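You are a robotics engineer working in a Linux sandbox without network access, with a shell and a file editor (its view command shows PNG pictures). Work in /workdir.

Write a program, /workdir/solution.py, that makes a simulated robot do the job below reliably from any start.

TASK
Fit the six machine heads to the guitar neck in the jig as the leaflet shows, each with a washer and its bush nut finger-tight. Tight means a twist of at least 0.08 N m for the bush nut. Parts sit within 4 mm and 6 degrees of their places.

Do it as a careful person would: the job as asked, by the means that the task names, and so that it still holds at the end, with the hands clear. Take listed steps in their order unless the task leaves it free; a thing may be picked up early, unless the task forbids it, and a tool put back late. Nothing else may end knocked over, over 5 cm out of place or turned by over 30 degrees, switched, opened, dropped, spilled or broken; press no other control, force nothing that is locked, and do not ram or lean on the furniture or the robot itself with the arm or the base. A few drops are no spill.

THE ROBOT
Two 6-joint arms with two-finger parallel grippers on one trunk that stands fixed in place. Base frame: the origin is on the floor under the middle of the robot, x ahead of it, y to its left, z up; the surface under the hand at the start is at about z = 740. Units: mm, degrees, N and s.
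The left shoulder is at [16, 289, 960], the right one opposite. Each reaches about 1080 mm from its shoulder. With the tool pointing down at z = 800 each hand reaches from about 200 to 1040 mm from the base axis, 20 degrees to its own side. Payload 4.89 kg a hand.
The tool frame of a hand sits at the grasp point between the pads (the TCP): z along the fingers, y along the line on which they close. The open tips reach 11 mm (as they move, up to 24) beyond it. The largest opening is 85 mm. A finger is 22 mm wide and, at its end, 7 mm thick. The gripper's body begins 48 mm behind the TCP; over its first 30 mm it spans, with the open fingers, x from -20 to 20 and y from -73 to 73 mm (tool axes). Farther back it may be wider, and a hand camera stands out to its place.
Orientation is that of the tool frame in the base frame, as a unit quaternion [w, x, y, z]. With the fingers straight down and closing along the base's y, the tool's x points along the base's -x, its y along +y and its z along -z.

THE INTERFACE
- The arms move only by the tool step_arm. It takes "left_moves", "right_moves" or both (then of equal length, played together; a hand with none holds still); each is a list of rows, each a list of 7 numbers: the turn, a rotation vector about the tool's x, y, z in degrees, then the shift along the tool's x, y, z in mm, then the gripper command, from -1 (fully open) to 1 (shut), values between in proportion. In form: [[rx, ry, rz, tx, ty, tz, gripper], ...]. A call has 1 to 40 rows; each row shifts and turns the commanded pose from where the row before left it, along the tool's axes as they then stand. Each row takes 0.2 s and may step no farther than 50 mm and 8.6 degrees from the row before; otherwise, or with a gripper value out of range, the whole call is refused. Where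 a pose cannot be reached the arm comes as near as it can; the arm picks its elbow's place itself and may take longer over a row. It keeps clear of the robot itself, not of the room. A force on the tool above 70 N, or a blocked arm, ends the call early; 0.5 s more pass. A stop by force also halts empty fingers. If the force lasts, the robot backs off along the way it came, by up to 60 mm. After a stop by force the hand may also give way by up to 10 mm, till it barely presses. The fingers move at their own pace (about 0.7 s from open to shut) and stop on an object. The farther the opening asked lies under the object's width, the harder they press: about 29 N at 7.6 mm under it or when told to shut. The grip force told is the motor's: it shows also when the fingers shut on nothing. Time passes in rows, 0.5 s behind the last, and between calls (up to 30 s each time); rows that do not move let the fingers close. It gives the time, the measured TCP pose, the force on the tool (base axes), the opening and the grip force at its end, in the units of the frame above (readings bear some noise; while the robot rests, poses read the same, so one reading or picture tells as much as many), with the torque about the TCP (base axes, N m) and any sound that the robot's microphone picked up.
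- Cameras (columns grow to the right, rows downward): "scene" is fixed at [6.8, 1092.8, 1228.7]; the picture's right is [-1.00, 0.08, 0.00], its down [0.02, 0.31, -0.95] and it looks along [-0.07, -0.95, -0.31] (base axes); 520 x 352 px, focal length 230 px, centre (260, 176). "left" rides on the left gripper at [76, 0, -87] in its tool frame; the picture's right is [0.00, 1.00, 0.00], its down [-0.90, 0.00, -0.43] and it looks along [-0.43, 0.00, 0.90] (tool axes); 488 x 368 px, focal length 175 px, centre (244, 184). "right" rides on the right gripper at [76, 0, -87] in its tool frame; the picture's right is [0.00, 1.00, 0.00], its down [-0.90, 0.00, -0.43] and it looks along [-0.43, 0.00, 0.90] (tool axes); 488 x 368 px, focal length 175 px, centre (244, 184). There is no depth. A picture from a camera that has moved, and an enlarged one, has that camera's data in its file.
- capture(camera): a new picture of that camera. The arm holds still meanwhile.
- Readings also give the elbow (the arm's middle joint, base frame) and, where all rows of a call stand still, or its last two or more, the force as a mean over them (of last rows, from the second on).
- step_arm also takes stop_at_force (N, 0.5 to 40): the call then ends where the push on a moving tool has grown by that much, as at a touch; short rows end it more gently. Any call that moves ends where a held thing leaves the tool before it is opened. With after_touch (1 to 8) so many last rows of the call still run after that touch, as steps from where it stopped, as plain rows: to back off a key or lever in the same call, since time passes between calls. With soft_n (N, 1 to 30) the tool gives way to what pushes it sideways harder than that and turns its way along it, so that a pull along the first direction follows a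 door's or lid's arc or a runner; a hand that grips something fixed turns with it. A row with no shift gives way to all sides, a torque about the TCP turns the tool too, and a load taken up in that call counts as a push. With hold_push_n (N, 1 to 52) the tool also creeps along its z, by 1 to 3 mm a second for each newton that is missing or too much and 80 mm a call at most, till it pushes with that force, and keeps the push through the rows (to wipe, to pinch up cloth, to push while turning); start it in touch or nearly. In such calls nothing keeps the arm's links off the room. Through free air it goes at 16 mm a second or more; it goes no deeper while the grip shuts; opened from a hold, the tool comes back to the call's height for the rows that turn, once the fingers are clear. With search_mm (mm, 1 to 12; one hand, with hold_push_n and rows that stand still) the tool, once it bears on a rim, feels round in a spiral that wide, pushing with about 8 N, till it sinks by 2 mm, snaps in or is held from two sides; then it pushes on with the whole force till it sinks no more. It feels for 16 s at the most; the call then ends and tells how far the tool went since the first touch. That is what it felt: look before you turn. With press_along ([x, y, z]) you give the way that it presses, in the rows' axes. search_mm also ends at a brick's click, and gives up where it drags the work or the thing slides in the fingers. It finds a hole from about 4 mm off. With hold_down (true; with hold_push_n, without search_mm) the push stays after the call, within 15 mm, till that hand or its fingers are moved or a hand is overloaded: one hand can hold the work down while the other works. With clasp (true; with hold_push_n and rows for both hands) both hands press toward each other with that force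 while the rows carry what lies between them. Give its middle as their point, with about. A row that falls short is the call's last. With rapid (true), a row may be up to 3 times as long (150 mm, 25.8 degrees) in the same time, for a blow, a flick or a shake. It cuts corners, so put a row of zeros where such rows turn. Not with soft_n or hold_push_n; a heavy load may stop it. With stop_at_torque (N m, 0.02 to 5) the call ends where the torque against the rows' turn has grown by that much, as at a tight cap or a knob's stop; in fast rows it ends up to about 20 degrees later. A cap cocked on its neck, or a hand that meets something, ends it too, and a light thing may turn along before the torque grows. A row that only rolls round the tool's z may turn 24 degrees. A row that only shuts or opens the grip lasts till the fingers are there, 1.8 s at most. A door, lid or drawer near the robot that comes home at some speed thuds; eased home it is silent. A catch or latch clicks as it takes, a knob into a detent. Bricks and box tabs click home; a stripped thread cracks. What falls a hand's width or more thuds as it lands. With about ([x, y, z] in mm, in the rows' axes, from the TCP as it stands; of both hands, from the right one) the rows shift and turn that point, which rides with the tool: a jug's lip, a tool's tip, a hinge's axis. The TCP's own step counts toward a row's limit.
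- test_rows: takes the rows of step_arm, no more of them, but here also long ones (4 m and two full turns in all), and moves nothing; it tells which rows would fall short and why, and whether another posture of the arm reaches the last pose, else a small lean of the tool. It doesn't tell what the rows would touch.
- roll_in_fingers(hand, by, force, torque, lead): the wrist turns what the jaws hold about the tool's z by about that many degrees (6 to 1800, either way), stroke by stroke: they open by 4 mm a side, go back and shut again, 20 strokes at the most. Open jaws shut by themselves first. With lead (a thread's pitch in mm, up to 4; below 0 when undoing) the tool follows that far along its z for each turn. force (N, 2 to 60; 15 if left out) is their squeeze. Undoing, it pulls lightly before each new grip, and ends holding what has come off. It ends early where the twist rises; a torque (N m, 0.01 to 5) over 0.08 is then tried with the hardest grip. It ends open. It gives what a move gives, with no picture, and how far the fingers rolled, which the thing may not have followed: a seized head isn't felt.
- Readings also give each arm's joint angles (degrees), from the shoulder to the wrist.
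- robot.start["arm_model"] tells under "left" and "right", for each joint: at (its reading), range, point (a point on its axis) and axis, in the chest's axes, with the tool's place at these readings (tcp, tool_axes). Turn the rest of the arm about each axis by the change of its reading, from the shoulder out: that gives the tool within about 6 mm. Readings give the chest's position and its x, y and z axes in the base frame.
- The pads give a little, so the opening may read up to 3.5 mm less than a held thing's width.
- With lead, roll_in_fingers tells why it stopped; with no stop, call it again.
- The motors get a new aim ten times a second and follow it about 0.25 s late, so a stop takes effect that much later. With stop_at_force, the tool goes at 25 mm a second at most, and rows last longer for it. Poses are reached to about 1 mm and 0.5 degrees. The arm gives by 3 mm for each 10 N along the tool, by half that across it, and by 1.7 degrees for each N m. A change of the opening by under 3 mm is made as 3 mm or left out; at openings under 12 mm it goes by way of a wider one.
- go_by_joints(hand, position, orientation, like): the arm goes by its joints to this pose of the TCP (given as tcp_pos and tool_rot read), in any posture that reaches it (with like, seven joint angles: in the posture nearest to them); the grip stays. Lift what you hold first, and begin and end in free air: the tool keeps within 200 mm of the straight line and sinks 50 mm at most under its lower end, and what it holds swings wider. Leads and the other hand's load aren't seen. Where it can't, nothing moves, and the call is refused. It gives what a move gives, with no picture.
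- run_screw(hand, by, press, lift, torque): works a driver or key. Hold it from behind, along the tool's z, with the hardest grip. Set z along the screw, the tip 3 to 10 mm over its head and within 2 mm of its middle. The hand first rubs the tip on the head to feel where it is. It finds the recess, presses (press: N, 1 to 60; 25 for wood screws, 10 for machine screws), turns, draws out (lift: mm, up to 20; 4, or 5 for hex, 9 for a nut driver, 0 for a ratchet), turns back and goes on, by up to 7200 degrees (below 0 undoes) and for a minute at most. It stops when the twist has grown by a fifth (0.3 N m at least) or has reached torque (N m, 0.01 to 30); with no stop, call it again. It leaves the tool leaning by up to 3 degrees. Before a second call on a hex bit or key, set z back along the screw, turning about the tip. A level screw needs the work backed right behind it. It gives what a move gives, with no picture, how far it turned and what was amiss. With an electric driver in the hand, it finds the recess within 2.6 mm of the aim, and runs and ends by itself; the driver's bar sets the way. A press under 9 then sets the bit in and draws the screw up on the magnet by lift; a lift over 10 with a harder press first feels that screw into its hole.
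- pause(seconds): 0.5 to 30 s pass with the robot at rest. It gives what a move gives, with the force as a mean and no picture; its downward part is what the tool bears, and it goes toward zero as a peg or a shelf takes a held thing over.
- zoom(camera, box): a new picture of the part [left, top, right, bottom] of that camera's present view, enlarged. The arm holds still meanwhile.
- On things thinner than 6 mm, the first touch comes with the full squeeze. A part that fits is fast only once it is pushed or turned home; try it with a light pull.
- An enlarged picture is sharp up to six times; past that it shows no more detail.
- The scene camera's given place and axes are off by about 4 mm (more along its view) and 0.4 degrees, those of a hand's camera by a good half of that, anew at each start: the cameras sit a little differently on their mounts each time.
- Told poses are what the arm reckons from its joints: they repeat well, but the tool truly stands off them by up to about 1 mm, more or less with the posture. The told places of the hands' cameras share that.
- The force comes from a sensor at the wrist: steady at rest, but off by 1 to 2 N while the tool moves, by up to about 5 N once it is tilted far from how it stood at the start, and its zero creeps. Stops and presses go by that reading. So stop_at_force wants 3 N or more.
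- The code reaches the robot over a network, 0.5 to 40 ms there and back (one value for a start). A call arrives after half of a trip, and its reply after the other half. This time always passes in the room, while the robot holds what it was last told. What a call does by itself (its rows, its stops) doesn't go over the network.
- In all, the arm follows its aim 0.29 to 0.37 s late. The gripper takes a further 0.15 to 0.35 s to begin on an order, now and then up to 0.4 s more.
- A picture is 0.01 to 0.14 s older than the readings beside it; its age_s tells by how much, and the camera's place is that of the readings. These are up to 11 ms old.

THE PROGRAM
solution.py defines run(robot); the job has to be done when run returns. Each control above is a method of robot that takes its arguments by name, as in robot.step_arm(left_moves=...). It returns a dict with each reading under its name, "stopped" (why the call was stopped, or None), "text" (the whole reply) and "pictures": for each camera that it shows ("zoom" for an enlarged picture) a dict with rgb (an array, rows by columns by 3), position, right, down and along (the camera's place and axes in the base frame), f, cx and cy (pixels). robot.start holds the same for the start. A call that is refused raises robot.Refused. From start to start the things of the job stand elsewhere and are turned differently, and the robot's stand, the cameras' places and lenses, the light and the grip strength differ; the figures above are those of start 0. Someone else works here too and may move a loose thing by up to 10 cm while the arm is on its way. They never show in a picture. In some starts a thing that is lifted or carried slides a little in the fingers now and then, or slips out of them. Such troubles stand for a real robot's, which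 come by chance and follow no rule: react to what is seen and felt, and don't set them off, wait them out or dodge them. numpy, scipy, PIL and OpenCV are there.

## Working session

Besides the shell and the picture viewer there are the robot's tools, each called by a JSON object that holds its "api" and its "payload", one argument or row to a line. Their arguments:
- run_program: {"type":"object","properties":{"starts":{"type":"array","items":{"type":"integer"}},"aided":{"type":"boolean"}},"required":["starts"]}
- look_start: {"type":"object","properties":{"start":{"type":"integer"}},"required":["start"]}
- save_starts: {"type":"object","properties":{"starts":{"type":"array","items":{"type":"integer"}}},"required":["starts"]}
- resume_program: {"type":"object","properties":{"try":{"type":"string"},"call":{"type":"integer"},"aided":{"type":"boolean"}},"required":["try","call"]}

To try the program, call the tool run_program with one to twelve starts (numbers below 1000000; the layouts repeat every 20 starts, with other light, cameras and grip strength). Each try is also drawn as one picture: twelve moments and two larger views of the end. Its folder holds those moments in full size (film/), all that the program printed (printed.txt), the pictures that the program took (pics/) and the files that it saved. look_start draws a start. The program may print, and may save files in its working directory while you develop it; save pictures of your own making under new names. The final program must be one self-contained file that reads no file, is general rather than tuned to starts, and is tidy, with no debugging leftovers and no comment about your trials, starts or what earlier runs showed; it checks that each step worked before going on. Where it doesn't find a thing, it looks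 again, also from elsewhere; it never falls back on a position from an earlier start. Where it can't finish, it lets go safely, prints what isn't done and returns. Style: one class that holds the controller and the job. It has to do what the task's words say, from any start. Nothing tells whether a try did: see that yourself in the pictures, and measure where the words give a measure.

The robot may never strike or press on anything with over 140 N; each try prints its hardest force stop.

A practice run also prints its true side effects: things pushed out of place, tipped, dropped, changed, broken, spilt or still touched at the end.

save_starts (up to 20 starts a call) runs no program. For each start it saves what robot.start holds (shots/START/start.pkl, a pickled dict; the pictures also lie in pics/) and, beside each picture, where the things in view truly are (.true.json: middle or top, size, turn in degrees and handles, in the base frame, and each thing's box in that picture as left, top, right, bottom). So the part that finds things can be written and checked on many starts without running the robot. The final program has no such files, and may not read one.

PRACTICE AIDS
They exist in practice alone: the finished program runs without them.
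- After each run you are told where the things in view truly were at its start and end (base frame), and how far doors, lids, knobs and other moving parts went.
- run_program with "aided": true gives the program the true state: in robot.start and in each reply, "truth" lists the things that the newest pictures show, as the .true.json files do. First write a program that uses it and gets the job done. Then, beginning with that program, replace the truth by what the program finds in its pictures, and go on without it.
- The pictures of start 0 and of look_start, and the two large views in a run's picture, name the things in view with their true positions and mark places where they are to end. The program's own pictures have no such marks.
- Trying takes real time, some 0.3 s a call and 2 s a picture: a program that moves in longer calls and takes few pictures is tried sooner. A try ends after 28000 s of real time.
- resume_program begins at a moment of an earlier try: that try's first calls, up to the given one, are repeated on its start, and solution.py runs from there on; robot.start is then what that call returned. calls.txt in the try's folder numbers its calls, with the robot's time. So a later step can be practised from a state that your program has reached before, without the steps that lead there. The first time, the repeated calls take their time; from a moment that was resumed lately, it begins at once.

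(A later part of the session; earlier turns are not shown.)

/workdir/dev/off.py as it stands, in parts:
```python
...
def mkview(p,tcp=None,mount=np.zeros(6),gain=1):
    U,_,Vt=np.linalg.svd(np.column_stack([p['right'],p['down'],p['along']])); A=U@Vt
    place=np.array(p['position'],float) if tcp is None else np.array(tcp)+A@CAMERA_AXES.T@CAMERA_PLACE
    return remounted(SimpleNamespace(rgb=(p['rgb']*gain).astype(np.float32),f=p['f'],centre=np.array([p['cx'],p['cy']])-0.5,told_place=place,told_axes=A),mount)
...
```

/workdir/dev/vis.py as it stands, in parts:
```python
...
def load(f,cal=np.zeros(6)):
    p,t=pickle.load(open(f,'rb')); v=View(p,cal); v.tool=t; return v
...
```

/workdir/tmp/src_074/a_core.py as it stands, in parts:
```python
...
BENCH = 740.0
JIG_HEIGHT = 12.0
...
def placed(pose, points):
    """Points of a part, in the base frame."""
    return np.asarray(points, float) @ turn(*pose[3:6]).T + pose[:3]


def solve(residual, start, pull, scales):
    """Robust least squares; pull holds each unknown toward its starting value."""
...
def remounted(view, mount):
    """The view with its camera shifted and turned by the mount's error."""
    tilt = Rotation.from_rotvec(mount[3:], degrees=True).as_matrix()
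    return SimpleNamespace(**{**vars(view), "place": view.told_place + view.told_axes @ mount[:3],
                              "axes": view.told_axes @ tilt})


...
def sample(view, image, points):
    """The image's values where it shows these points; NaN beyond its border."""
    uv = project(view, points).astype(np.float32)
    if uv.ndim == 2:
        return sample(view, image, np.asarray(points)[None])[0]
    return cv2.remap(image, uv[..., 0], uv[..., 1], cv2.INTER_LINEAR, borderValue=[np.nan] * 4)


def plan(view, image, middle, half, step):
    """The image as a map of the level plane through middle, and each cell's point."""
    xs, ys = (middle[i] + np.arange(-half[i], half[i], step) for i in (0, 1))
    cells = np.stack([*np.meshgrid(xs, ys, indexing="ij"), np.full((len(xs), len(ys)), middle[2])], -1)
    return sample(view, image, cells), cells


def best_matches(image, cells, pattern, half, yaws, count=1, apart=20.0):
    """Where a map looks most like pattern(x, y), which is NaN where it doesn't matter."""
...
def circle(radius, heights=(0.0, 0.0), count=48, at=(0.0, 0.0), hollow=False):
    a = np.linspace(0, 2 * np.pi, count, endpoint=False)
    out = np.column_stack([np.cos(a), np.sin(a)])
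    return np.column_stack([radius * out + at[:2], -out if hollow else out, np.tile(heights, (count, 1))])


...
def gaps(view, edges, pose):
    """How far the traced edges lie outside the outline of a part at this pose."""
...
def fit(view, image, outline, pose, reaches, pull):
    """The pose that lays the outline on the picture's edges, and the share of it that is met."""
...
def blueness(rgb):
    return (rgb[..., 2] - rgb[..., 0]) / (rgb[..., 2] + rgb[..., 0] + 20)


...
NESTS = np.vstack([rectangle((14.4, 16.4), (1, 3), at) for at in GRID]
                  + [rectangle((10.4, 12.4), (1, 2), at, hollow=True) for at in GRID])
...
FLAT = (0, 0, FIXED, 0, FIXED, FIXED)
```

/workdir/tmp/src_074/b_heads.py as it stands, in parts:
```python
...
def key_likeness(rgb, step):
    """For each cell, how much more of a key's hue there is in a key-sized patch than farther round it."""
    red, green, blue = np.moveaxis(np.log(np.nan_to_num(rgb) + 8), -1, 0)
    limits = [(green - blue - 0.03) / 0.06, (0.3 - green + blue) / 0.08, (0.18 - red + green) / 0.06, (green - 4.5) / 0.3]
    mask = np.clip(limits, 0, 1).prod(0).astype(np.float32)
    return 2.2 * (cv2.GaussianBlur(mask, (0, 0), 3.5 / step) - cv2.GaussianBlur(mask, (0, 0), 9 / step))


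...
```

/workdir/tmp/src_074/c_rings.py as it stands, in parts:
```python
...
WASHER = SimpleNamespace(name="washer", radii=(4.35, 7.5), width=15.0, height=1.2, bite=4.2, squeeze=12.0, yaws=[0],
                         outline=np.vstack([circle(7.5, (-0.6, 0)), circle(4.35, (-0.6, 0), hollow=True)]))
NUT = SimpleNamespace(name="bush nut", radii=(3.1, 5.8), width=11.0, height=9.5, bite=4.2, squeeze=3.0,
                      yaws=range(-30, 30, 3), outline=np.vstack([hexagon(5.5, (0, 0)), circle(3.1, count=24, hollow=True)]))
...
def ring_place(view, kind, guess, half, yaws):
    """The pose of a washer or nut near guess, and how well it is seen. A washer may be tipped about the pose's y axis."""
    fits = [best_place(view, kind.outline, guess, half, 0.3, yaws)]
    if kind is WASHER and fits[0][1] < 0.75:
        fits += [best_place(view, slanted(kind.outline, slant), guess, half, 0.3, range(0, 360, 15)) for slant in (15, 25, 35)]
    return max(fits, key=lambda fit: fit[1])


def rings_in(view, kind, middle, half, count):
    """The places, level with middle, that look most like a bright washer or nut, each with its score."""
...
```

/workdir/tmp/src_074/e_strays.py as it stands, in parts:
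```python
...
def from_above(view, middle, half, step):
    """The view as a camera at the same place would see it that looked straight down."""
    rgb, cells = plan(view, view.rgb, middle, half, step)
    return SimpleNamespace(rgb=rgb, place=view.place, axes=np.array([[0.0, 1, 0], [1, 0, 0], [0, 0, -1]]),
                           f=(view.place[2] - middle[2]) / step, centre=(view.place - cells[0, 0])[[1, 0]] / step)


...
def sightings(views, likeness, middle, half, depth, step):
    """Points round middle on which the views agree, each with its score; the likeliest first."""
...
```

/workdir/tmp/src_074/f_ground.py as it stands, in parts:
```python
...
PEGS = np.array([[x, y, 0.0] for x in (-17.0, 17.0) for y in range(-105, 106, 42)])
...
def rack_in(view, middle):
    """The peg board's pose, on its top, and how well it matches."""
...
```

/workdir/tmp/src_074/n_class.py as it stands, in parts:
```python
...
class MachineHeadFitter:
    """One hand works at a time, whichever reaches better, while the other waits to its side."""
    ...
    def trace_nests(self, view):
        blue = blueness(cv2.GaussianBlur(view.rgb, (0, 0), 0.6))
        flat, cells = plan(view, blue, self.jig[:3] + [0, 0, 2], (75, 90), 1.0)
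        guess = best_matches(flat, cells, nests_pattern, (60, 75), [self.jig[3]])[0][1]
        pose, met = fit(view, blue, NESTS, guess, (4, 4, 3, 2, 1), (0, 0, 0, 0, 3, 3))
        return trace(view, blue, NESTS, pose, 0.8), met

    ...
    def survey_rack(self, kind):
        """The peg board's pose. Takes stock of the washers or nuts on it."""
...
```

View /workdir/tmp/a.png

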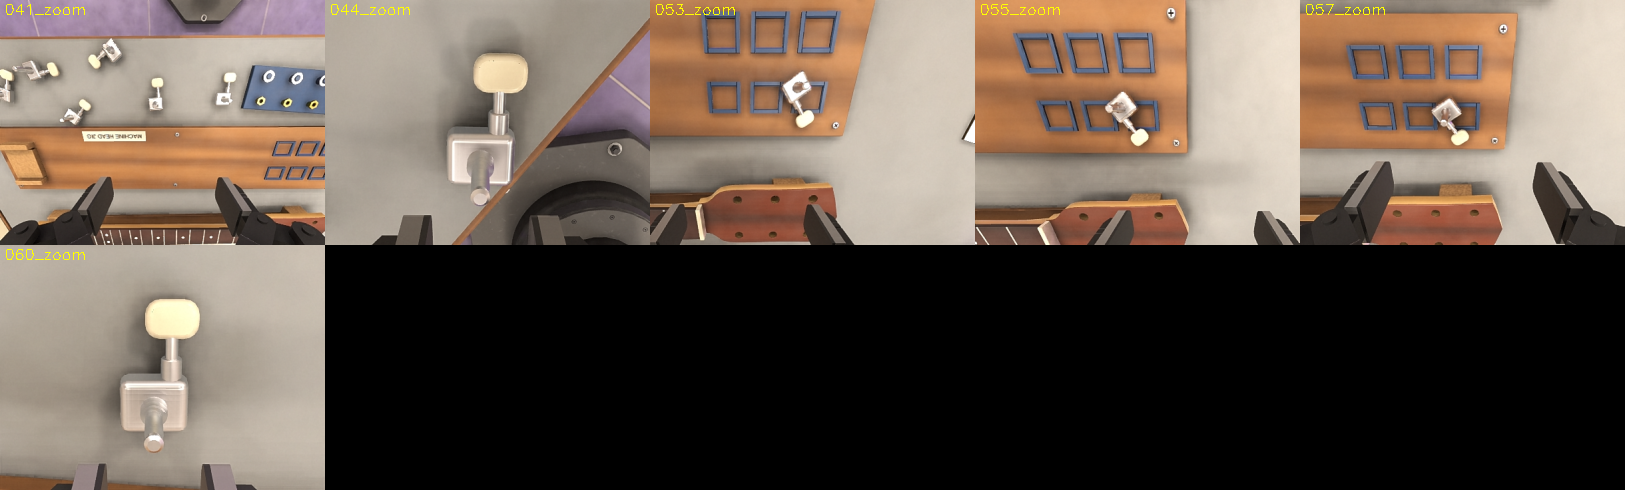

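View /workdir/tmp/b.png

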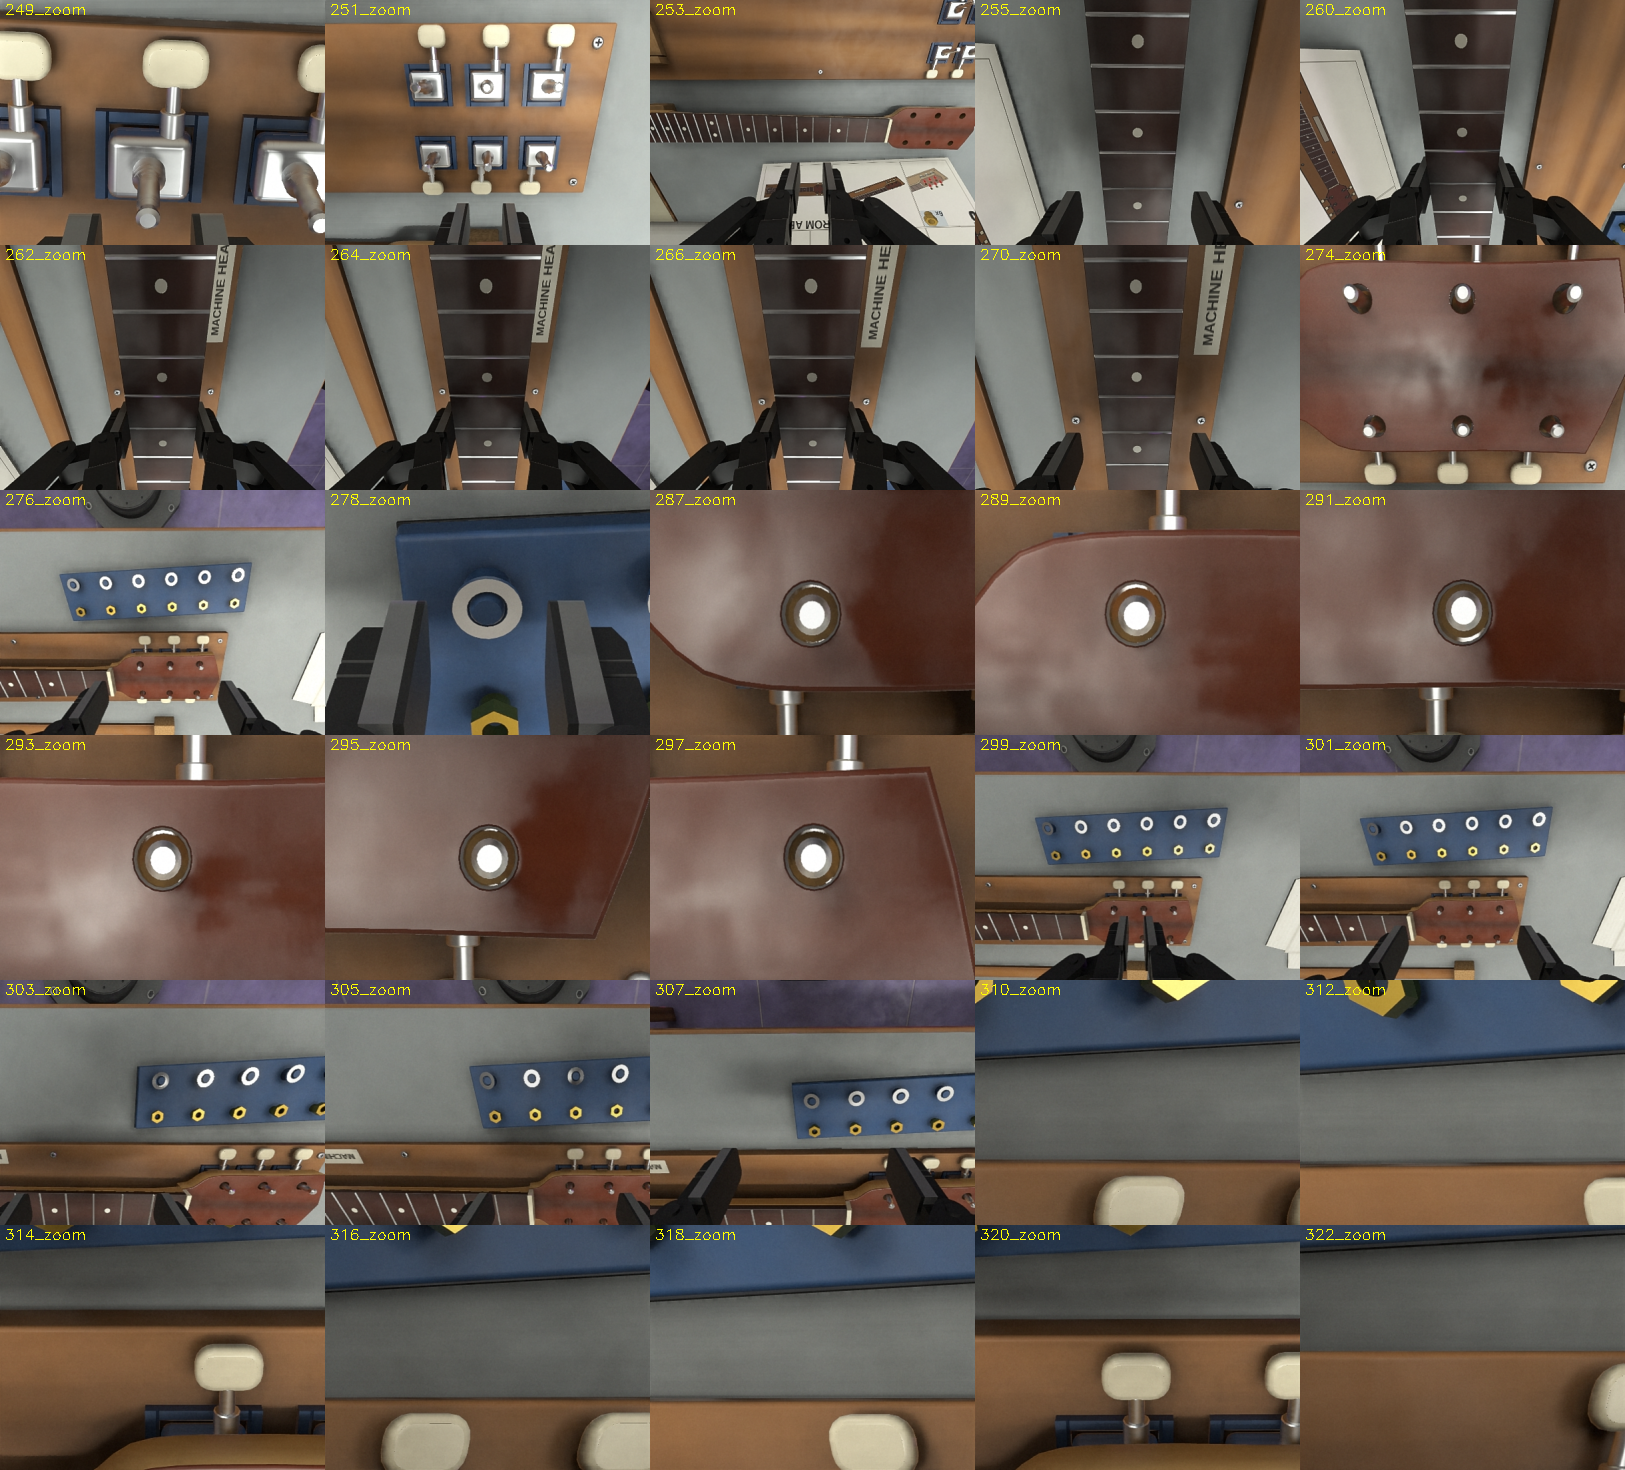

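```bash
cd /workdir && cat > tmp/rc.py <<'E'
exec(open('/workdir/dev/off.py').read())
exec(open('/workdir/src/n_class.py').read())
def rebuild(D):
    D='/workdir/runs/'+D+'/pics/'
    def pic(n):
        j=json.load(open(D+n+'.json')); j['rgb']=cv2.imread(D+n+'.png')[...,::-1]; return j
    class R: start={'pictures':{h:dict(f=pic('000_'+h)['f'],rgb=pic('000_'+h)['rgb']) for h in('left','right')}}
    j=MachineHeadFitter(R)
    def V(n):
        p=pic(n if '_' in n else n+'_zoom'); return mkview(p,None,j.arm.mount,j.arm.balance)
    names=sorted((os.path.basename(f)[:-4] for f in glob.glob(D+'*.png') if '000_' not in f),key=lambda n:int(n.split('_')[0]))
    for arm in (j.left,j.right):
        j.arm=arm; k=[i for i,n in enumerate(names) if n.endswith(arm.name)][-1]
        view=V(names[k]); spot=(640,40)
        blue, cells = plan(view, blueness(view.rgb), (spot[0] - 20, spot[1], BENCH + JIG_HEIGHT), (220, 350), 2.0)
        score, jig = best_matches(blue, cells, nests_pattern, (65, 80), range(-20, 21, 5))[0]
        bench = plan(view, view.rgb, placed(jig, (-115, -250, -JIG_HEIGHT)), (45, 200), 3.0)[0]
        grey = np.nanmedian(bench.reshape(-1, 3), axis=0); arm.balance=grey.mean()/grey
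        arm.jig = fit(view, blueness(view.rgb), NESTS, jig, (4, 3, 2), FLAT)[0]; j.jig[2]=752
        shots=[(v,j.trace_nests(v)[0]) for v in map(V,names[k+1:k+6])]
        def residual(x): return np.concatenate([gaps(remounted(view, x[:6]), edges, x[6:]) for view, edges in shots])
        x = solve(residual, np.r_[np.zeros(6), j.jig], [0.2] * 3 + [3] * 3 + list(FLAT), (30, 10, 3, 1, 0.5, 0.4))
        arm.mount,arm.jig=x[:6],x[6:]
    return j,V
def dump(j,f): pickle.dump({k:v for k,v in j.__dict__.items() if k not in('robot','reply')},open(f,'wb'))
E
cat > tmp/t4.py <<'E'
exec(open('/workdir/tmp/rc.py').read())
j,V=rebuild('074_start54'); dump(j,'tmp/state54.pkl'); print(j.jig,j.arm.balance)
for names in (('053','055','057'),('126','129','131')):
    vs=[V(n) for n in names]; spot=np.r_[(vs[0].place[:2]+vs[1].place[:2])/2,767]
    print([(round(float(s),2),(p-j.jig[:3]).round(1)) for s,p in sightings(vs,key_likeness,spot,(85,110),25.5,0.59)])
    for v in vs:
        k=placed(j.jig,(54,39,10)); px=sample(v,v.rgb,k+circle(2,count=8)[:,[0,1,4]]); r,g,b=np.log(px.mean(0)+8); print(px.mean(0),px.mean(0)/j.arm.balance,g-b,r-g,g)
    ims=[np.hstack([np.clip(from_above(v,spot,(85,110),.59).rgb[...,::-1],0,255),np.dstack([np.clip(255*key_likeness(from_above(v,spot,(85,110),.59).rgb,.59),0,255)]*3)]) for v in vs]
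    cv2.imwrite('tmp/k%s.png'%names[0],np.nan_to_num(np.vstack(ims)).astype(np.uint8))
j,V=rebuild('074_start58'); dump(j,'tmp/state58.pkl'); j.arm=j.left; print(j.jig)
v=V('299'); rack=rack_in(v,placed(j.jig,(-135,-10,-4)))[0]; print(rack)
for n in ('276','299','303','305','307'):
    v=V(n); print(n,[(round(float(s),2),p[:2].round()) for s,p in rings_in(v,WASHER,np.r_[rack[:2],757.3],(90,140),8)])
    print('   ',[round(float(ring_place(v,WASHER,np.r_[p[:2],757.3],(2.5,2.5,0),[0])[1]),2) for p in placed(rack,PEGS)[:6]])
cv2.imwrite('tmp/a.png',np.hstack([cv2.imread('tmp/k053.png'),cv2.imread('tmp/k126.png')]))
E
python tmp/t4.py; grep -n zoom runs/074_start58/calls.txt | sed -n '82,90p'; sed -n '228,256p' runs/074_start58/calls.txt | tr '\n' ';'
```

```text
[646.809  58.232 752.      0.006  -0.      0.   ] [0.93  0.993 1.091]
[(0.47, array([52.7, 38.6, -9.3]))]
[187.002 170.01  150.63 ] [201.158 171.286 138.098] 0.11526775 0.09117031 5.1818414
[177.564 157.069 130.462] [191.005 158.247 119.608] 0.17576599 0.11703396 5.1063643
[190.207 171.017 143.134] [204.605 172.3   131.225] 0.16931343 0.10183239 5.1874795
[(0.93, array([44., 36., 15.])), (0.64, array([59.2, 41.9, 11.2])), (0.62, array([-56.4, -39.7,  -2.5])), (0.53, array([-56.7,   3.4, -10.5]))]
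[223.914 231.998 227.327] [240.864 233.739 208.414] 0.019654274 -0.034264088 5.480632
[236.587 250.056 232.224] [254.496 251.932 212.904] 0.071603775 -0.053605556 5.553176
[215.166 215.231 206.663] [231.454 216.846 189.469] 0.039135933 -0.00029039383 5.4082074
[546.919 156.478 752.      0.054  -0.      0.   ]
[427.473 138.661 748.      2.853  -0.      0.   ]
276 [(0.88, array([414.,  74.])), (0.88, array([409., 158.])), (0.86, array([407., 200.])), (0.85, array([411., 116.])), (0.84, array([415.,  32.])), (0.83, array([405., 242.])), (0.49, array([491., 119.])), (0.47, array([443., 159.]))]
    [0.98, 0.98, 0.98, 0.98, 0.98, 0.97]
299 [(0.89, array([414.,  75.])), (0.89, array([409., 159.])), (0.87, array([408., 201.])), (0.87, array([412., 117.])), (0.84, array([405., 243.])), (0.59, array([416.,  31.])), (0.48, array([492., 120.])), (0.48, array([446., 118.]))]
    [0.82, 0.99, 0.97, 0.98, 0.98, 0.97]
303 [(0.86, array([413.,  75.])), (0.85, array([411., 116.])), (0.85, array([409., 158.])), (0.77, array([415.,  32.])), (0.46, array([491., 122.])), (0.45, array([491., 166.])), (0.44, array([445., 119.])), (0.44, array([447.,  77.]))]
    [0.94, 0.97, 0.98, 0.99, 0.0, 0.0]
305 [(0.89, array([414.,  75.])), (0.88, array([409., 159.])), (0.77, array([411., 117.])), (0.76, array([415.,  32.])), (0.45, array([491., 164.])), (0.44, array([446., 119.])), (0.44, array([491., 121.])), (0.43, array([450.,  33.]))]
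    [0.93, 0.98, 0.89, 0.99, 0.0, 0.0]
307 [(0.85, array([411., 116.])), (0.83, array([409., 158.])), (0.83, array([413.,  74.])), (0.82, array([416.,  32.])), (0.48, array([492., 206.])), (0.43, array([492., 165.])), (0.38, array([448.,  77.])), (0.37, array([447., 119.]))]
    [0.96, 0.98, 0.99, 0.99, 0.0, 0.0]
262:262 470.6 s zoom
264:264 474.1 s zoom
266:266 476.4 s zoom
268:268 478.5 s zoom
270:270 485.3 s zoom
272:272 487.6 s zoom
274:274 489.8 s zoom
276:276 492.9 s zoom
278:278 495.3 s zoom
228 419.8 s step_arm;229 419.9 s zoom;230 423.6 s step_arm;231 424.9 s step_arm;232 426.6 s step_arm;233 426.6 s zoom;234 430.5 s step_arm;235 434.4 s step_arm;236 434.5 s zoom;237 437.2 s step_arm;238 437.2 s zoom;239 440.1 s step_arm;240 440.1 s zoom;241 442.1 s step_arm;242 443.0 s step_arm;243 448.7 s step_arm;244 449.8 s step_arm;245 450.7 s step_arm;246 452.2 s step_arm;247 455.1 s step_arm;248 455.1 s zoom;249 457.2 s step_arm;250 457.2 s zoom;251 459.4 s step_arm;252 459.4 s zoom;253 461.5 s step_arm;254 461.5 s zoom;255 463.6 s step_arm;256 463.6 s zoom;
```

View /workdir/tmp/a.png

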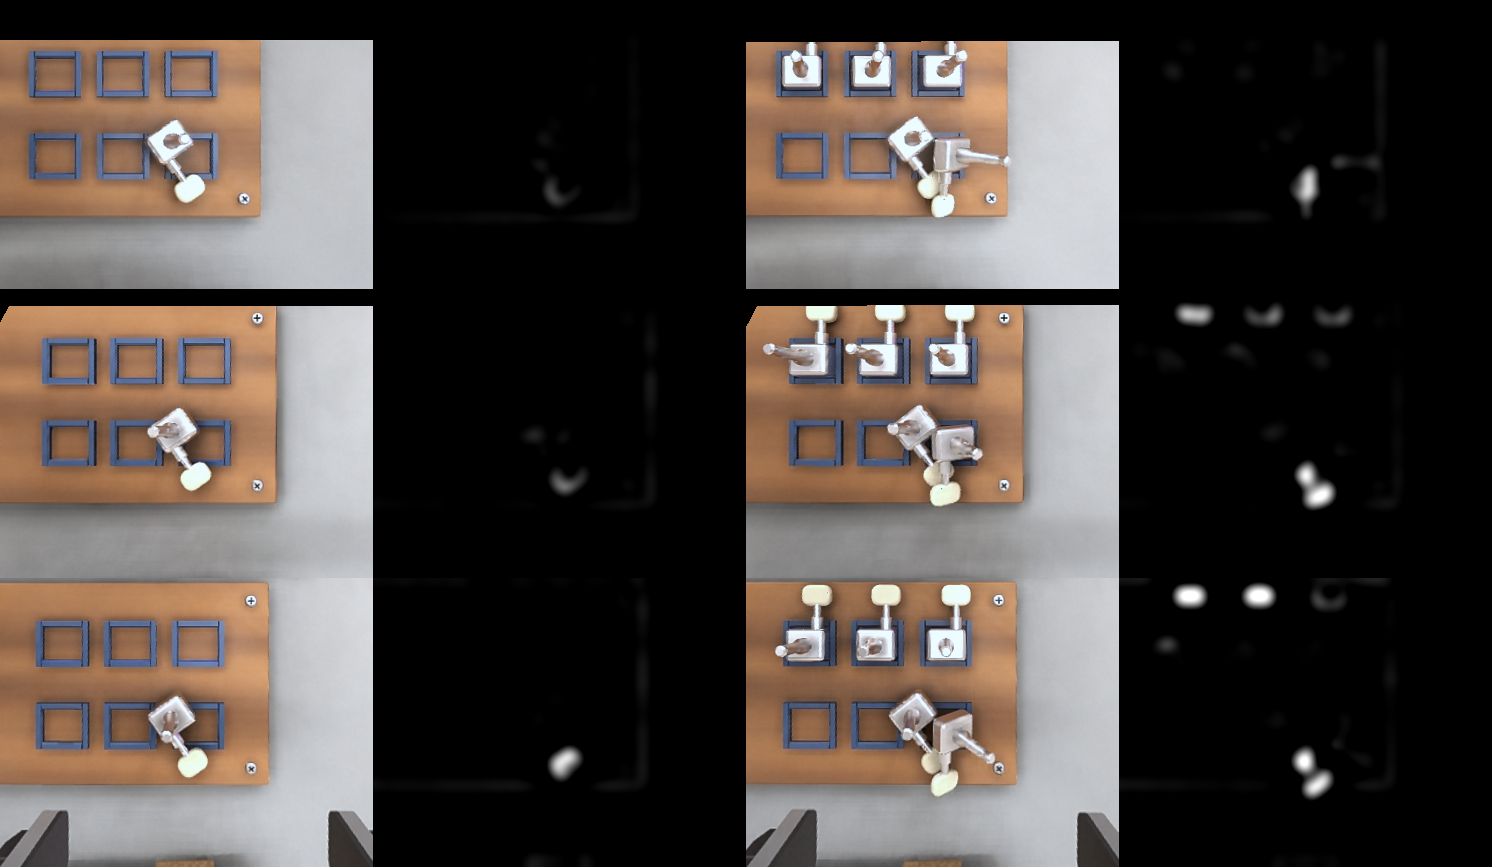

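```bash
cd /workdir && cat > tmp/t5.py <<'E'
exec(open('/workdir/tmp/rc.py').read())
D='/workdir/runs/074_start54/pics/'
for n,pts in (('053',[(232,178),(220,128),(212,135),(400,100),(120,180)]),('055',[(246,206),(224,152)]),('057',[(239,206),(222,165)]),('129',[(160,8),(250,222)])):
    im=cv2.imread(D+n+'_zoom.png')[...,::-1]
    print(n,im.shape,[(im[y-2:y+3,x-2:x+3].reshape(-1,3).mean(0).round(),) for x,y in pts])
for f in sorted(glob.glob('/workdir/runs/0[67][0-9]_start*/v*survey_rack.pkl')):
    if not any(k in f for k in ('067_','070_start48/v007','073_','068_','065_start4')): continue
    v=lv(f); rack,sc=rack_in(v,placed(v.jig,(-135,-10,-4)))
    pg=placed(rack,PEGS); z=v.jig[2]+5.3
    fits=[ring_place(v,WASHER,np.r_[p[:2],z],(2.5,2.5,0),[0]) for p in pg[:6]]
    print(f[14:-16],[round(float(m),2) for _,m in fits],'nuts',[round(float(s),2) for s,p in rings_in(v,NUT,np.r_[rack[:2],z],(90,140),12) if np.linalg.norm((pg[6:]-p)[:,:2],axis=1).min()<5])
E
python tmp/t5.py; ls runs/06[1-3]_*/v*sight.pkl | wc -l; grep -l " keys " runs/06*/log.txt
```

```text
053 (368, 488, 3) [(array([254., 254., 242.]),), (array([168., 137., 119.]),), (array([239., 237., 236.]),), (array([214., 203., 188.]),), (array([181., 122.,  77.]),)]
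055 (368, 488, 3) [(array([255., 254., 228.]),), (array([236., 220., 207.]),)]
057 (368, 488, 3) [(array([255., 255., 215.]),), (array([161., 137., 125.]),)]
129 (368, 488, 3) [(array([255., 255., 239.]),), (array([255., 251., 205.]),)]
065_start40/v134 [0.97, 0.98, 0.98, 0.98, 0.98, 0.96] nuts [0.88, 0.86, 0.86, 0.84, 0.84, 0.83]
065_start40/v246 [0.52, 0.56, 0.51, 0.49, 0.54, 0.54] nuts [0.89, 0.87, 0.87, 0.86, 0.85, 0.84]
065_start40/v465 [0.53, 0.56, 0.53, 0.38, 0.44, 0.47] nuts [0.85]
065_start41/v132 [0.99, 0.98, 0.98, 0.98, 0.97, 0.97] nuts [0.88, 0.88, 0.87, 0.86, 0.86, 0.82]
065_start41/v242 [0.52, 0.59, 0.39, 0.39, 0.51, 0.43] nuts [0.89, 0.88, 0.88, 0.86, 0.85, 0.83]
065_start42/v138 [0.98, 0.98, 0.99, 0.98, 0.98, 0.98] nuts [0.86, 0.86, 0.86, 0.86, 0.86, 0.84]
065_start42/v251 [0.53, 0.49, 0.39, 0.56, 0.51, 0.37] nuts [0.86, 0.86, 0.86, 0.85, 0.85, 0.83]
065_start43/v136 [0.98, 0.98, 0.97, 0.98, 0.98, 0.97] nuts [0.82, 0.82, 0.82, 0.82, 0.81, 0.8]
065_start43/v257 [0.41, 0.45, 0.46, 0.39, 0.44, 0.39] nuts [0.82, 0.82, 0.82, 0.81, 0.81, 0.81]
067_start56/v138 [0.5, 0.53, 0.46, 0.98, 0.98, 0.97] nuts [0.89, 0.87, 0.87, 0.86, 0.85, 0.83]
067_start56/v140 [0.5, 0.5, 0.5, 0.98, 0.98, 0.97] nuts [0.88, 0.88, 0.88, 0.86, 0.86, 0.85]
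067_start56/v223 [0.49, 0.52, 0.43, 0.98, 0.98, 0.97] nuts [0.89, 0.88, 0.87, 0.86, 0.86, 0.84]
067_start56/v256 [0.48, 0.49, 0.52, 0.98, 0.98, 0.97] nuts [0.88, 0.88, 0.88, 0.86, 0.85, 0.83]
067_start56/v258 [0.54, 0.5, 0.58, 0.98, 0.98, 0.97] nuts [0.88, 0.88, 0.88, 0.87, 0.86, 0.84]
068_start44/v130 [0.98, 0.99, 0.98, 0.98, 0.98, 0.98] nuts [0.85, 0.84, 0.84, 0.84, 0.83, 0.82]
068_start44/v234 [0.47, 0.5, 0.39, 0.4, 0.55, 0.53] nuts [0.87, 0.86, 0.84, 0.83, 0.83, 0.82]
068_start45/v135 [0.98, 0.98, 0.98, 0.98, 0.98, 0.97] nuts [0.84, 0.84, 0.83, 0.83, 0.83, 0.81]
068_start45/v243 [0.42, 0.4, 0.5, 0.39, 0.4, 0.35] nuts [0.84, 0.84, 0.84, 0.83, 0.82, 0.82]
070_start48/v007 [0.43, 0.48, 0.41, 0.48, 0.98, 0.97] nuts [0.83, 0.83, 0.83, 0.83, 0.82, 0.81]
073_start48/v019 [0.39, 0.49, 0.48, 0.5, 0.32, 0.97] nuts [0.83, 0.83, 0.83, 0.82, 0.82, 0.81]
073_start48/v021 [0.48, 0.54, 0.52, 0.53, 0.28, 0.97] nuts [0.83, 0.83, 0.83, 0.83, 0.82, 0.81]
073_start48/v044 [0.35, 0.46, 0.46, 0.43, 0.41, 0.97] nuts [0.85, 0.84, 0.83, 0.82, 0.82, 0.81]
45
runs/063_start12/log.txt
```

```bash
cd /workdir && wc -l src/*.py && cat src/a_core.py src/b_heads.py
```

```text
  205 src/a_core.py
   70 src/b_heads.py
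   73 src/c_rings.py
   27 src/d_neck.py
   64 src/e_strays.py
  171 src/f_ground.py
 1168 src/n_class.py
 1778 total
"""Fits six machine heads to a guitar neck in its jig, in the leaflet's order:
heads into the nests, the neck over their posts, the washers, the bush nuts.

Lengths are mm and angles degrees. A part's pose is [x, y, z, yaw, pitch, roll].
"""
from contextlib import suppress
from types import SimpleNamespace

import cv2
import numpy as np
from scipy import ndimage
from scipy.spatial.transform import Rotation

# The hand.
DOWN = np.diag([-1.0, 1.0, -1.0])
CAMERA_PLACE = np.array([75.7, 0.0, -86.3])
CAMERA_AXES = np.array([[0.0, -0.9028, -0.43], [1.0, 0.0, 0.0], [0.0, -0.43, 0.9028]])
TIP = 24.4                  # the nearly shut fingertips, beyond the TCP
FINGER = ((11, 6.5, 0), (7.5, 12.5, 5.5), (14, 22, 33))     # half width, thickness and height of its pad, back and joint
OPENING = 85.0
STILL = [0.0] * 6
CARRY = 15.0                # a row's length with a washer or nut in the fingers
REACH = 885.0               # from an arm's upright axis, with the fingers down near the bench
WRIST = 162.0               # the wrist's turn either way

# The jig, from the middle of its nests; the neck's holes lie on the same grid.
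BENCH = 740.0
JIG_HEIGHT = 12.0
GRID = np.array([[x, y, 0.0] for x in (26.0, -26.0) for y in (43.0, 0.0, -43.0)])

# A machine head, from the foot of its post's axis.
HEAD_HEIGHT = 38.0
KEY = np.array([-29.85, 6.0, 6.5])


def turn(yaw, pitch=0.0, roll=0.0):
    return Rotation.from_euler("ZYX", [yaw, pitch, roll], degrees=True).as_matrix()


def wrap(angle, period=360.0):
    return (angle + period / 2) % period - period / 2


def placed(pose, points):
    """Points of a part, in the base frame."""
    return np.asarray(points, float) @ turn(*pose[3:6]).T + pose[:3]


def solve(residual, start, pull, scales):
    """Robust least squares; pull holds each unknown toward its starting value."""
    x = np.array(start, float)
    hold = np.asarray(pull, float) ** 2 + 1e-6
    for scale in scales:
        r = residual(x)
        slope = np.column_stack([(residual(x + 1e-3 * e) - r) / 1e-3 for e in np.eye(len(x))])
        weighted = slope.T / (1 + (r / scale) ** 2) ** 2
        x -= np.linalg.solve(weighted @ slope + np.diag(hold), weighted @ r + hold * (x - start))
    return x


# Pictures. A view has rgb, its camera's place and axes, f and the principal point.

def remounted(view, mount):
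    """The view with its camera shifted and turned by the mount's error."""
    tilt = Rotation.from_rotvec(mount[3:], degrees=True).as_matrix()
    return SimpleNamespace(**{**vars(view), "place": view.told_place + view.told_axes @ mount[:3],
                              "axes": view.told_axes @ tilt})


def project(view, points):
    q = (np.asarray(points, float) - view.place) @ view.axes
    return view.f * q[..., :2] / np.maximum(q[..., 2:], 1.0) + view.centre


def rays(view, pixels):
    q = (pixels - view.centre) / view.f
    return np.column_stack([q, np.ones(len(q))]) @ view.axes.T


def sample(view, image, points):
    """The image's values where it shows these points; NaN beyond its border."""
    uv = project(view, points).astype(np.float32)
    if uv.ndim == 2:
        return sample(view, image, np.asarray(points)[None])[0]
    return cv2.remap(image, uv[..., 0], uv[..., 1], cv2.INTER_LINEAR, borderValue=[np.nan] * 4)


def plan(view, image, middle, half, step):
    """The image as a map of the level plane through middle, and each cell's point."""
    xs, ys = (middle[i] + np.arange(-half[i], half[i], step) for i in (0, 1))
    cells = np.stack([*np.meshgrid(xs, ys, indexing="ij"), np.full((len(xs), len(ys)), middle[2])], -1)
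    return sample(view, image, cells), cells


def best_matches(image, cells, pattern, half, yaws, count=1, apart=20.0):
    """Where a map looks most like pattern(x, y), which is NaN where it doesn't matter."""
    step = cells[1, 0, 0] - cells[0, 0, 0]
    known = np.isfinite(image)
    if not known.any():
        return []
    image = np.where(known, image, np.median(image[known])).astype(np.float32)
    top, top_yaw = np.full(image.shape, -1.0), np.zeros(image.shape)
    n = np.ceil(np.array(half) / step).astype(int)
    gx, gy = np.mgrid[-n[0]:n[0] + 1, -n[1]:n[1] + 1] * step
    floor = (0.15 * image.std()) ** 2
    for yaw in yaws:
        c, s = np.cos(np.radians(yaw)), np.sin(np.radians(yaw))
        shape = pattern(c * gx + s * gy, c * gy - s * gx)
        used = np.isfinite(shape)
        shape = np.where(used, (shape - np.nanmean(shape)) / np.nanstd(shape), 0.0)
        mean, square, cross = (cv2.filter2D(a, -1, (k / used.sum()).astype(np.float32))
                               for a, k in ((image, used), (image ** 2, used), (image, shape)))
        score = cross / np.sqrt(np.maximum(square - mean ** 2, 0) + floor + 1e-12)
        top_yaw[score > top] = yaw
        top = np.maximum(top, score)
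    top[~known] = -1
    found = []
    for _ in range(count):
        at = np.unravel_index(top.argmax(), top.shape)
        found.append((top[at], np.r_[cells[at], top_yaw[at], 0.0, 0.0]))
        top[np.linalg.norm(cells - cells[at], axis=-1) < apart] = -1
    return found


# Outlines. A row is [x, y, outward x, outward y, z if that side faces the camera, z if not].

def circle(radius, heights=(0.0, 0.0), count=48, at=(0.0, 0.0), hollow=False):
    a = np.linspace(0, 2 * np.pi, count, endpoint=False)
    out = np.column_stack([np.cos(a), np.sin(a)])
    return np.column_stack([radius * out + at[:2], -out if hollow else out, np.tile(heights, (count, 1))])


def rectangle(half, heights, at=(0.0, 0.0), hollow=False, count=8):
    rows = []
    for nx, ny in ((1, 0), (-1, 0), (0, 1), (0, -1)):
        for t in np.linspace(-0.8, 0.8, count):
            sign = -1 if hollow else 1
            rows.append([at[0] + half[0] * (nx or t), at[1] + half[1] * (ny or t), sign * nx, sign * ny, *heights])
    return np.array(rows)


def rounded(half, radius, at, count=64):
    a = (np.arange(count) + 0.5) * 2 * np.pi / count
    points = np.column_stack([np.cos(a), np.sin(a)]) * half
    core = np.clip(points, radius - np.array(half), np.array(half) - radius)
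    out = (points - core) / np.linalg.norm(points - core, axis=1, keepdims=True)
    return np.column_stack([core + radius * out + at[:2], out, np.full((count, 2), at[2])])


def trace(view, image, outline, pose, reach):
    """Finds, across each outline point, where the image falls most steeply outward."""
    eye = (view.place - pose[:3]) @ turn(*pose[3:])
    facing = ((eye[:2] - outline[:, :2]) * outline[:, 2:4]).sum(1) > 0
    points = np.column_stack([outline[:, :2], np.where(facing, outline[:, 4], outline[:, 5])])
    normals = np.column_stack([outline[:, 2:4], np.zeros(len(outline))])
    step = np.linalg.norm(eye) / view.f / 2
    n = int(reach / step) + 3
    offsets = np.arange(-n, n + 1) * step
    profile = sample(view, image, placed(pose, points[:, None] + offsets[:, None] * normals[:, None]))
    fall = np.nan_to_num(-ndimage.gaussian_filter1d(profile, 1.6, axis=1, order=1, mode="nearest"))
    peak = fall[:, 1:-1].argmax(1) + 1
    before, most, after = (fall[np.arange(len(fall)), peak + i] for i in (-1, 0, 1))
    good = (most >= before) & (most >= after) & (most > max(1e-9, 0.2 * np.percentile(most, 75)))
    shift = offsets[peak] + step * 0.5 * (before - after) / np.minimum(before - 2 * most + after, -1e-12)
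    pixels = project(view, placed(pose, points + shift[:, None] * normals))
    return points[good], normals[good], pixels[good]


def gaps(view, edges, pose):
    """How far the traced edges lie outside the outline of a part at this pose."""
    points, normals, pixels = edges
    axes = turn(*pose[3:6])
    eye, way = (view.place - pose[:3]) @ axes, rays(view, pixels) @ axes
    hits = eye + way * ((points[:, 2] - eye[2]) / way[:, 2])[:, None]
    return ((hits - points) * normals).sum(1)


def fit(view, image, outline, pose, reaches, pull):
    """The pose that lays the outline on the picture's edges, and the share of it that is met."""
    first, pose = np.array(pose, float), np.array(pose, float)
    for reach in reaches:
        edges = trace(view, image, outline, pose, reach)
        if len(edges[0]) < 8:
            return first, 0.0
        pose = solve(lambda p: gaps(view, edges, p), pose, pull, (reach, reach / 2, reach / 4))
    slack = max(0.3, 0.8 * np.linalg.norm(view.place - pose[:3]) / view.f)
    return pose, np.sum(np.abs(gaps(view, edges, pose)) < slack) / len(outline)


def blueness(rgb):
    return (rgb[..., 2] - rgb[..., 0]) / (rgb[..., 2] + rgb[..., 0] + 20)


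def nests_pattern(x, y):
    x, y = np.abs(np.abs(x) - 26), np.abs(y - 43 * np.clip(np.round(y / 43), -1, 1))
    edge = np.maximum(x - 14.4, y - 16.4)
    return np.where(edge < 8, (edge < 0) & (edge > -4), np.nan)


NESTS = np.vstack([rectangle((14.4, 16.4), (1, 3), at) for at in GRID]
                  + [rectangle((10.4, 12.4), (1, 2), at, hollow=True) for at in GRID])
KEY_OUTLINE = rounded((6.75, 9.0), 5.3, KEY)
KEY_OUTLINE = KEY_OUTLINE[(KEY_OUTLINE[:, 2] < 0) | (np.abs(KEY_OUTLINE[:, 1] - KEY[1]) > 3)]
FIXED = 1e3
FLAT = (0, 0, FIXED, 0, FIXED, FIXED)


def ivory(rgb):
    """How much like a key's colour each cell is, from 0 to 1."""
    red, green, blue = np.moveaxis(rgb, -1, 0)
    cream = (red + green - 2 * blue) / (red + green + 2 * blue + 20)
    return np.clip(10 * cream + green / np.nanmedian(green) - 1, 0, 1) * np.clip(2.4 - 10 * cream, 0, 1)


def key_pattern(x, y):
    edge = (np.abs(x / 6.7) ** 3 + np.abs(y / 9.0) ** 3) ** (1 / 3)
    return np.where(edge < 1.5, edge < 1, np.nan)


def edge_field(flat, blur=1.0):
    """Each cell's edge direction as a complex number of twice its angle; near 1 in size on a clear edge."""
    flat = np.log(np.maximum(flat, 0) + 20)
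    gx, gy = (np.nan_to_num(blur * ndimage.gaussian_filter(flat, (blur, blur, 0), order)) for order in ((1, 0, 0), (0, 1, 0)))
    return ((gx + 1j * gy) ** 2).mean(-1) / ((gx ** 2 + gy ** 2).mean(-1) + 0.02 ** 2)


def body_evidence(view, pose):
    """How plainly the picture shows the sides of a head's shaft and body."""
    step = max(0.5, 0.6 * np.linalg.norm(view.place - pose[:3]) / view.f)
    x, y = np.mgrid[-30:18:step, -20:20:step]
    along = edge_field(sample(view, view.rgb, placed(pose, np.stack([x, y, np.full_like(x, KEY[2])], -1)))).real
    shaft = [-along[(np.abs(x + 17.5) < 4.5) & (np.abs(y - side) < 1.5)].mean() for side in (3.3, 8.7)]
    sides = [-along[(np.abs(x) < 7) & (np.abs(y - side) < 2)].mean() for side in (-12, 12)]
    ends = [along[(np.abs(y + 4) < 5) & (np.abs(x - end) < 2)].mean() for end in (-10, 10)]
    return float(np.mean(shaft + shaft + sides + ends))


def heads_in(view, middle, half, count):
    """Poses of the upright machine heads on the level surface round middle."""
    level = np.r_[middle[:2], middle[2] + KEY[2]]
    step = max(0.7, (view.place[2] - level[2]) / view.f)
    rgb, cells = plan(view, cv2.GaussianBlur(view.rgb, (0, 0), 0.8), level, half, step)
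    found = []
    for score, key in best_matches(ivory(rgb), cells, key_pattern, (14, 14), range(0, 180, 15), count):
        if score < 0.5:
            break
        pose, met = fit_key(view, np.r_[key[:3] - turn(key[3]) @ KEY, key[3:]], (2.5, 1.5, 1.0), FLAT)
        if met < 0.6:
            continue
        ways = [np.r_[placed(pose, KEY) - turn(yaw) @ KEY, yaw, 0, 0]
                for yaw in pose[3] + np.r_[-12:13:4, 168:193:4]]
        evidence = [body_evidence(view, way) for way in ways]
        if score + max(evidence) > 1.12 and max(evidence) > 0.28:
            found.append(ways[np.argmax(evidence)])
    return found


def fit_key(view, pose, reaches, pull):
    """Fits a head by its key, turning about the key's middle."""
    outline = KEY_OUTLINE - [*KEY[:2], 0, 0, KEY[2], KEY[2]]
    key, met = fit(view, view.rgb[..., 1], outline, np.r_[placed(pose, KEY), pose[3:]], reaches, pull)
    return np.r_[placed(key, -KEY), key[3:]], met


def key_likeness(rgb, step):
    """For each cell, how much more of a key's hue there is in a key-sized patch than farther round it."""
    red, green, blue = np.moveaxis(np.log(np.nan_to_num(rgb) + 8), -1, 0)
    limits = [(green - blue - 0.03) / 0.06, (0.3 - green + blue) / 0.08, (0.18 - red + green) / 0.06, (green - 4.5) / 0.3]
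    mask = np.clip(limits, 0, 1).prod(0).astype(np.float32)
    return 2.2 * (cv2.GaussianBlur(mask, (0, 0), 3.5 / step) - cv2.GaussianBlur(mask, (0, 0), 9 / step))


# A head that lies on its side, from the ground under its post's outer half; the post points along -x.
LYING = np.vstack([rectangle((9, 3), (11, 11), (2, 0), count=16)[32:], rectangle((8, 3), (11, 11), count=4)[4:8],
                   rectangle((3, 5), (11, 11), (16, 0))[16:], rectangle((5.4, 10), (21, 21), (24.6, 0))[:16]])
```

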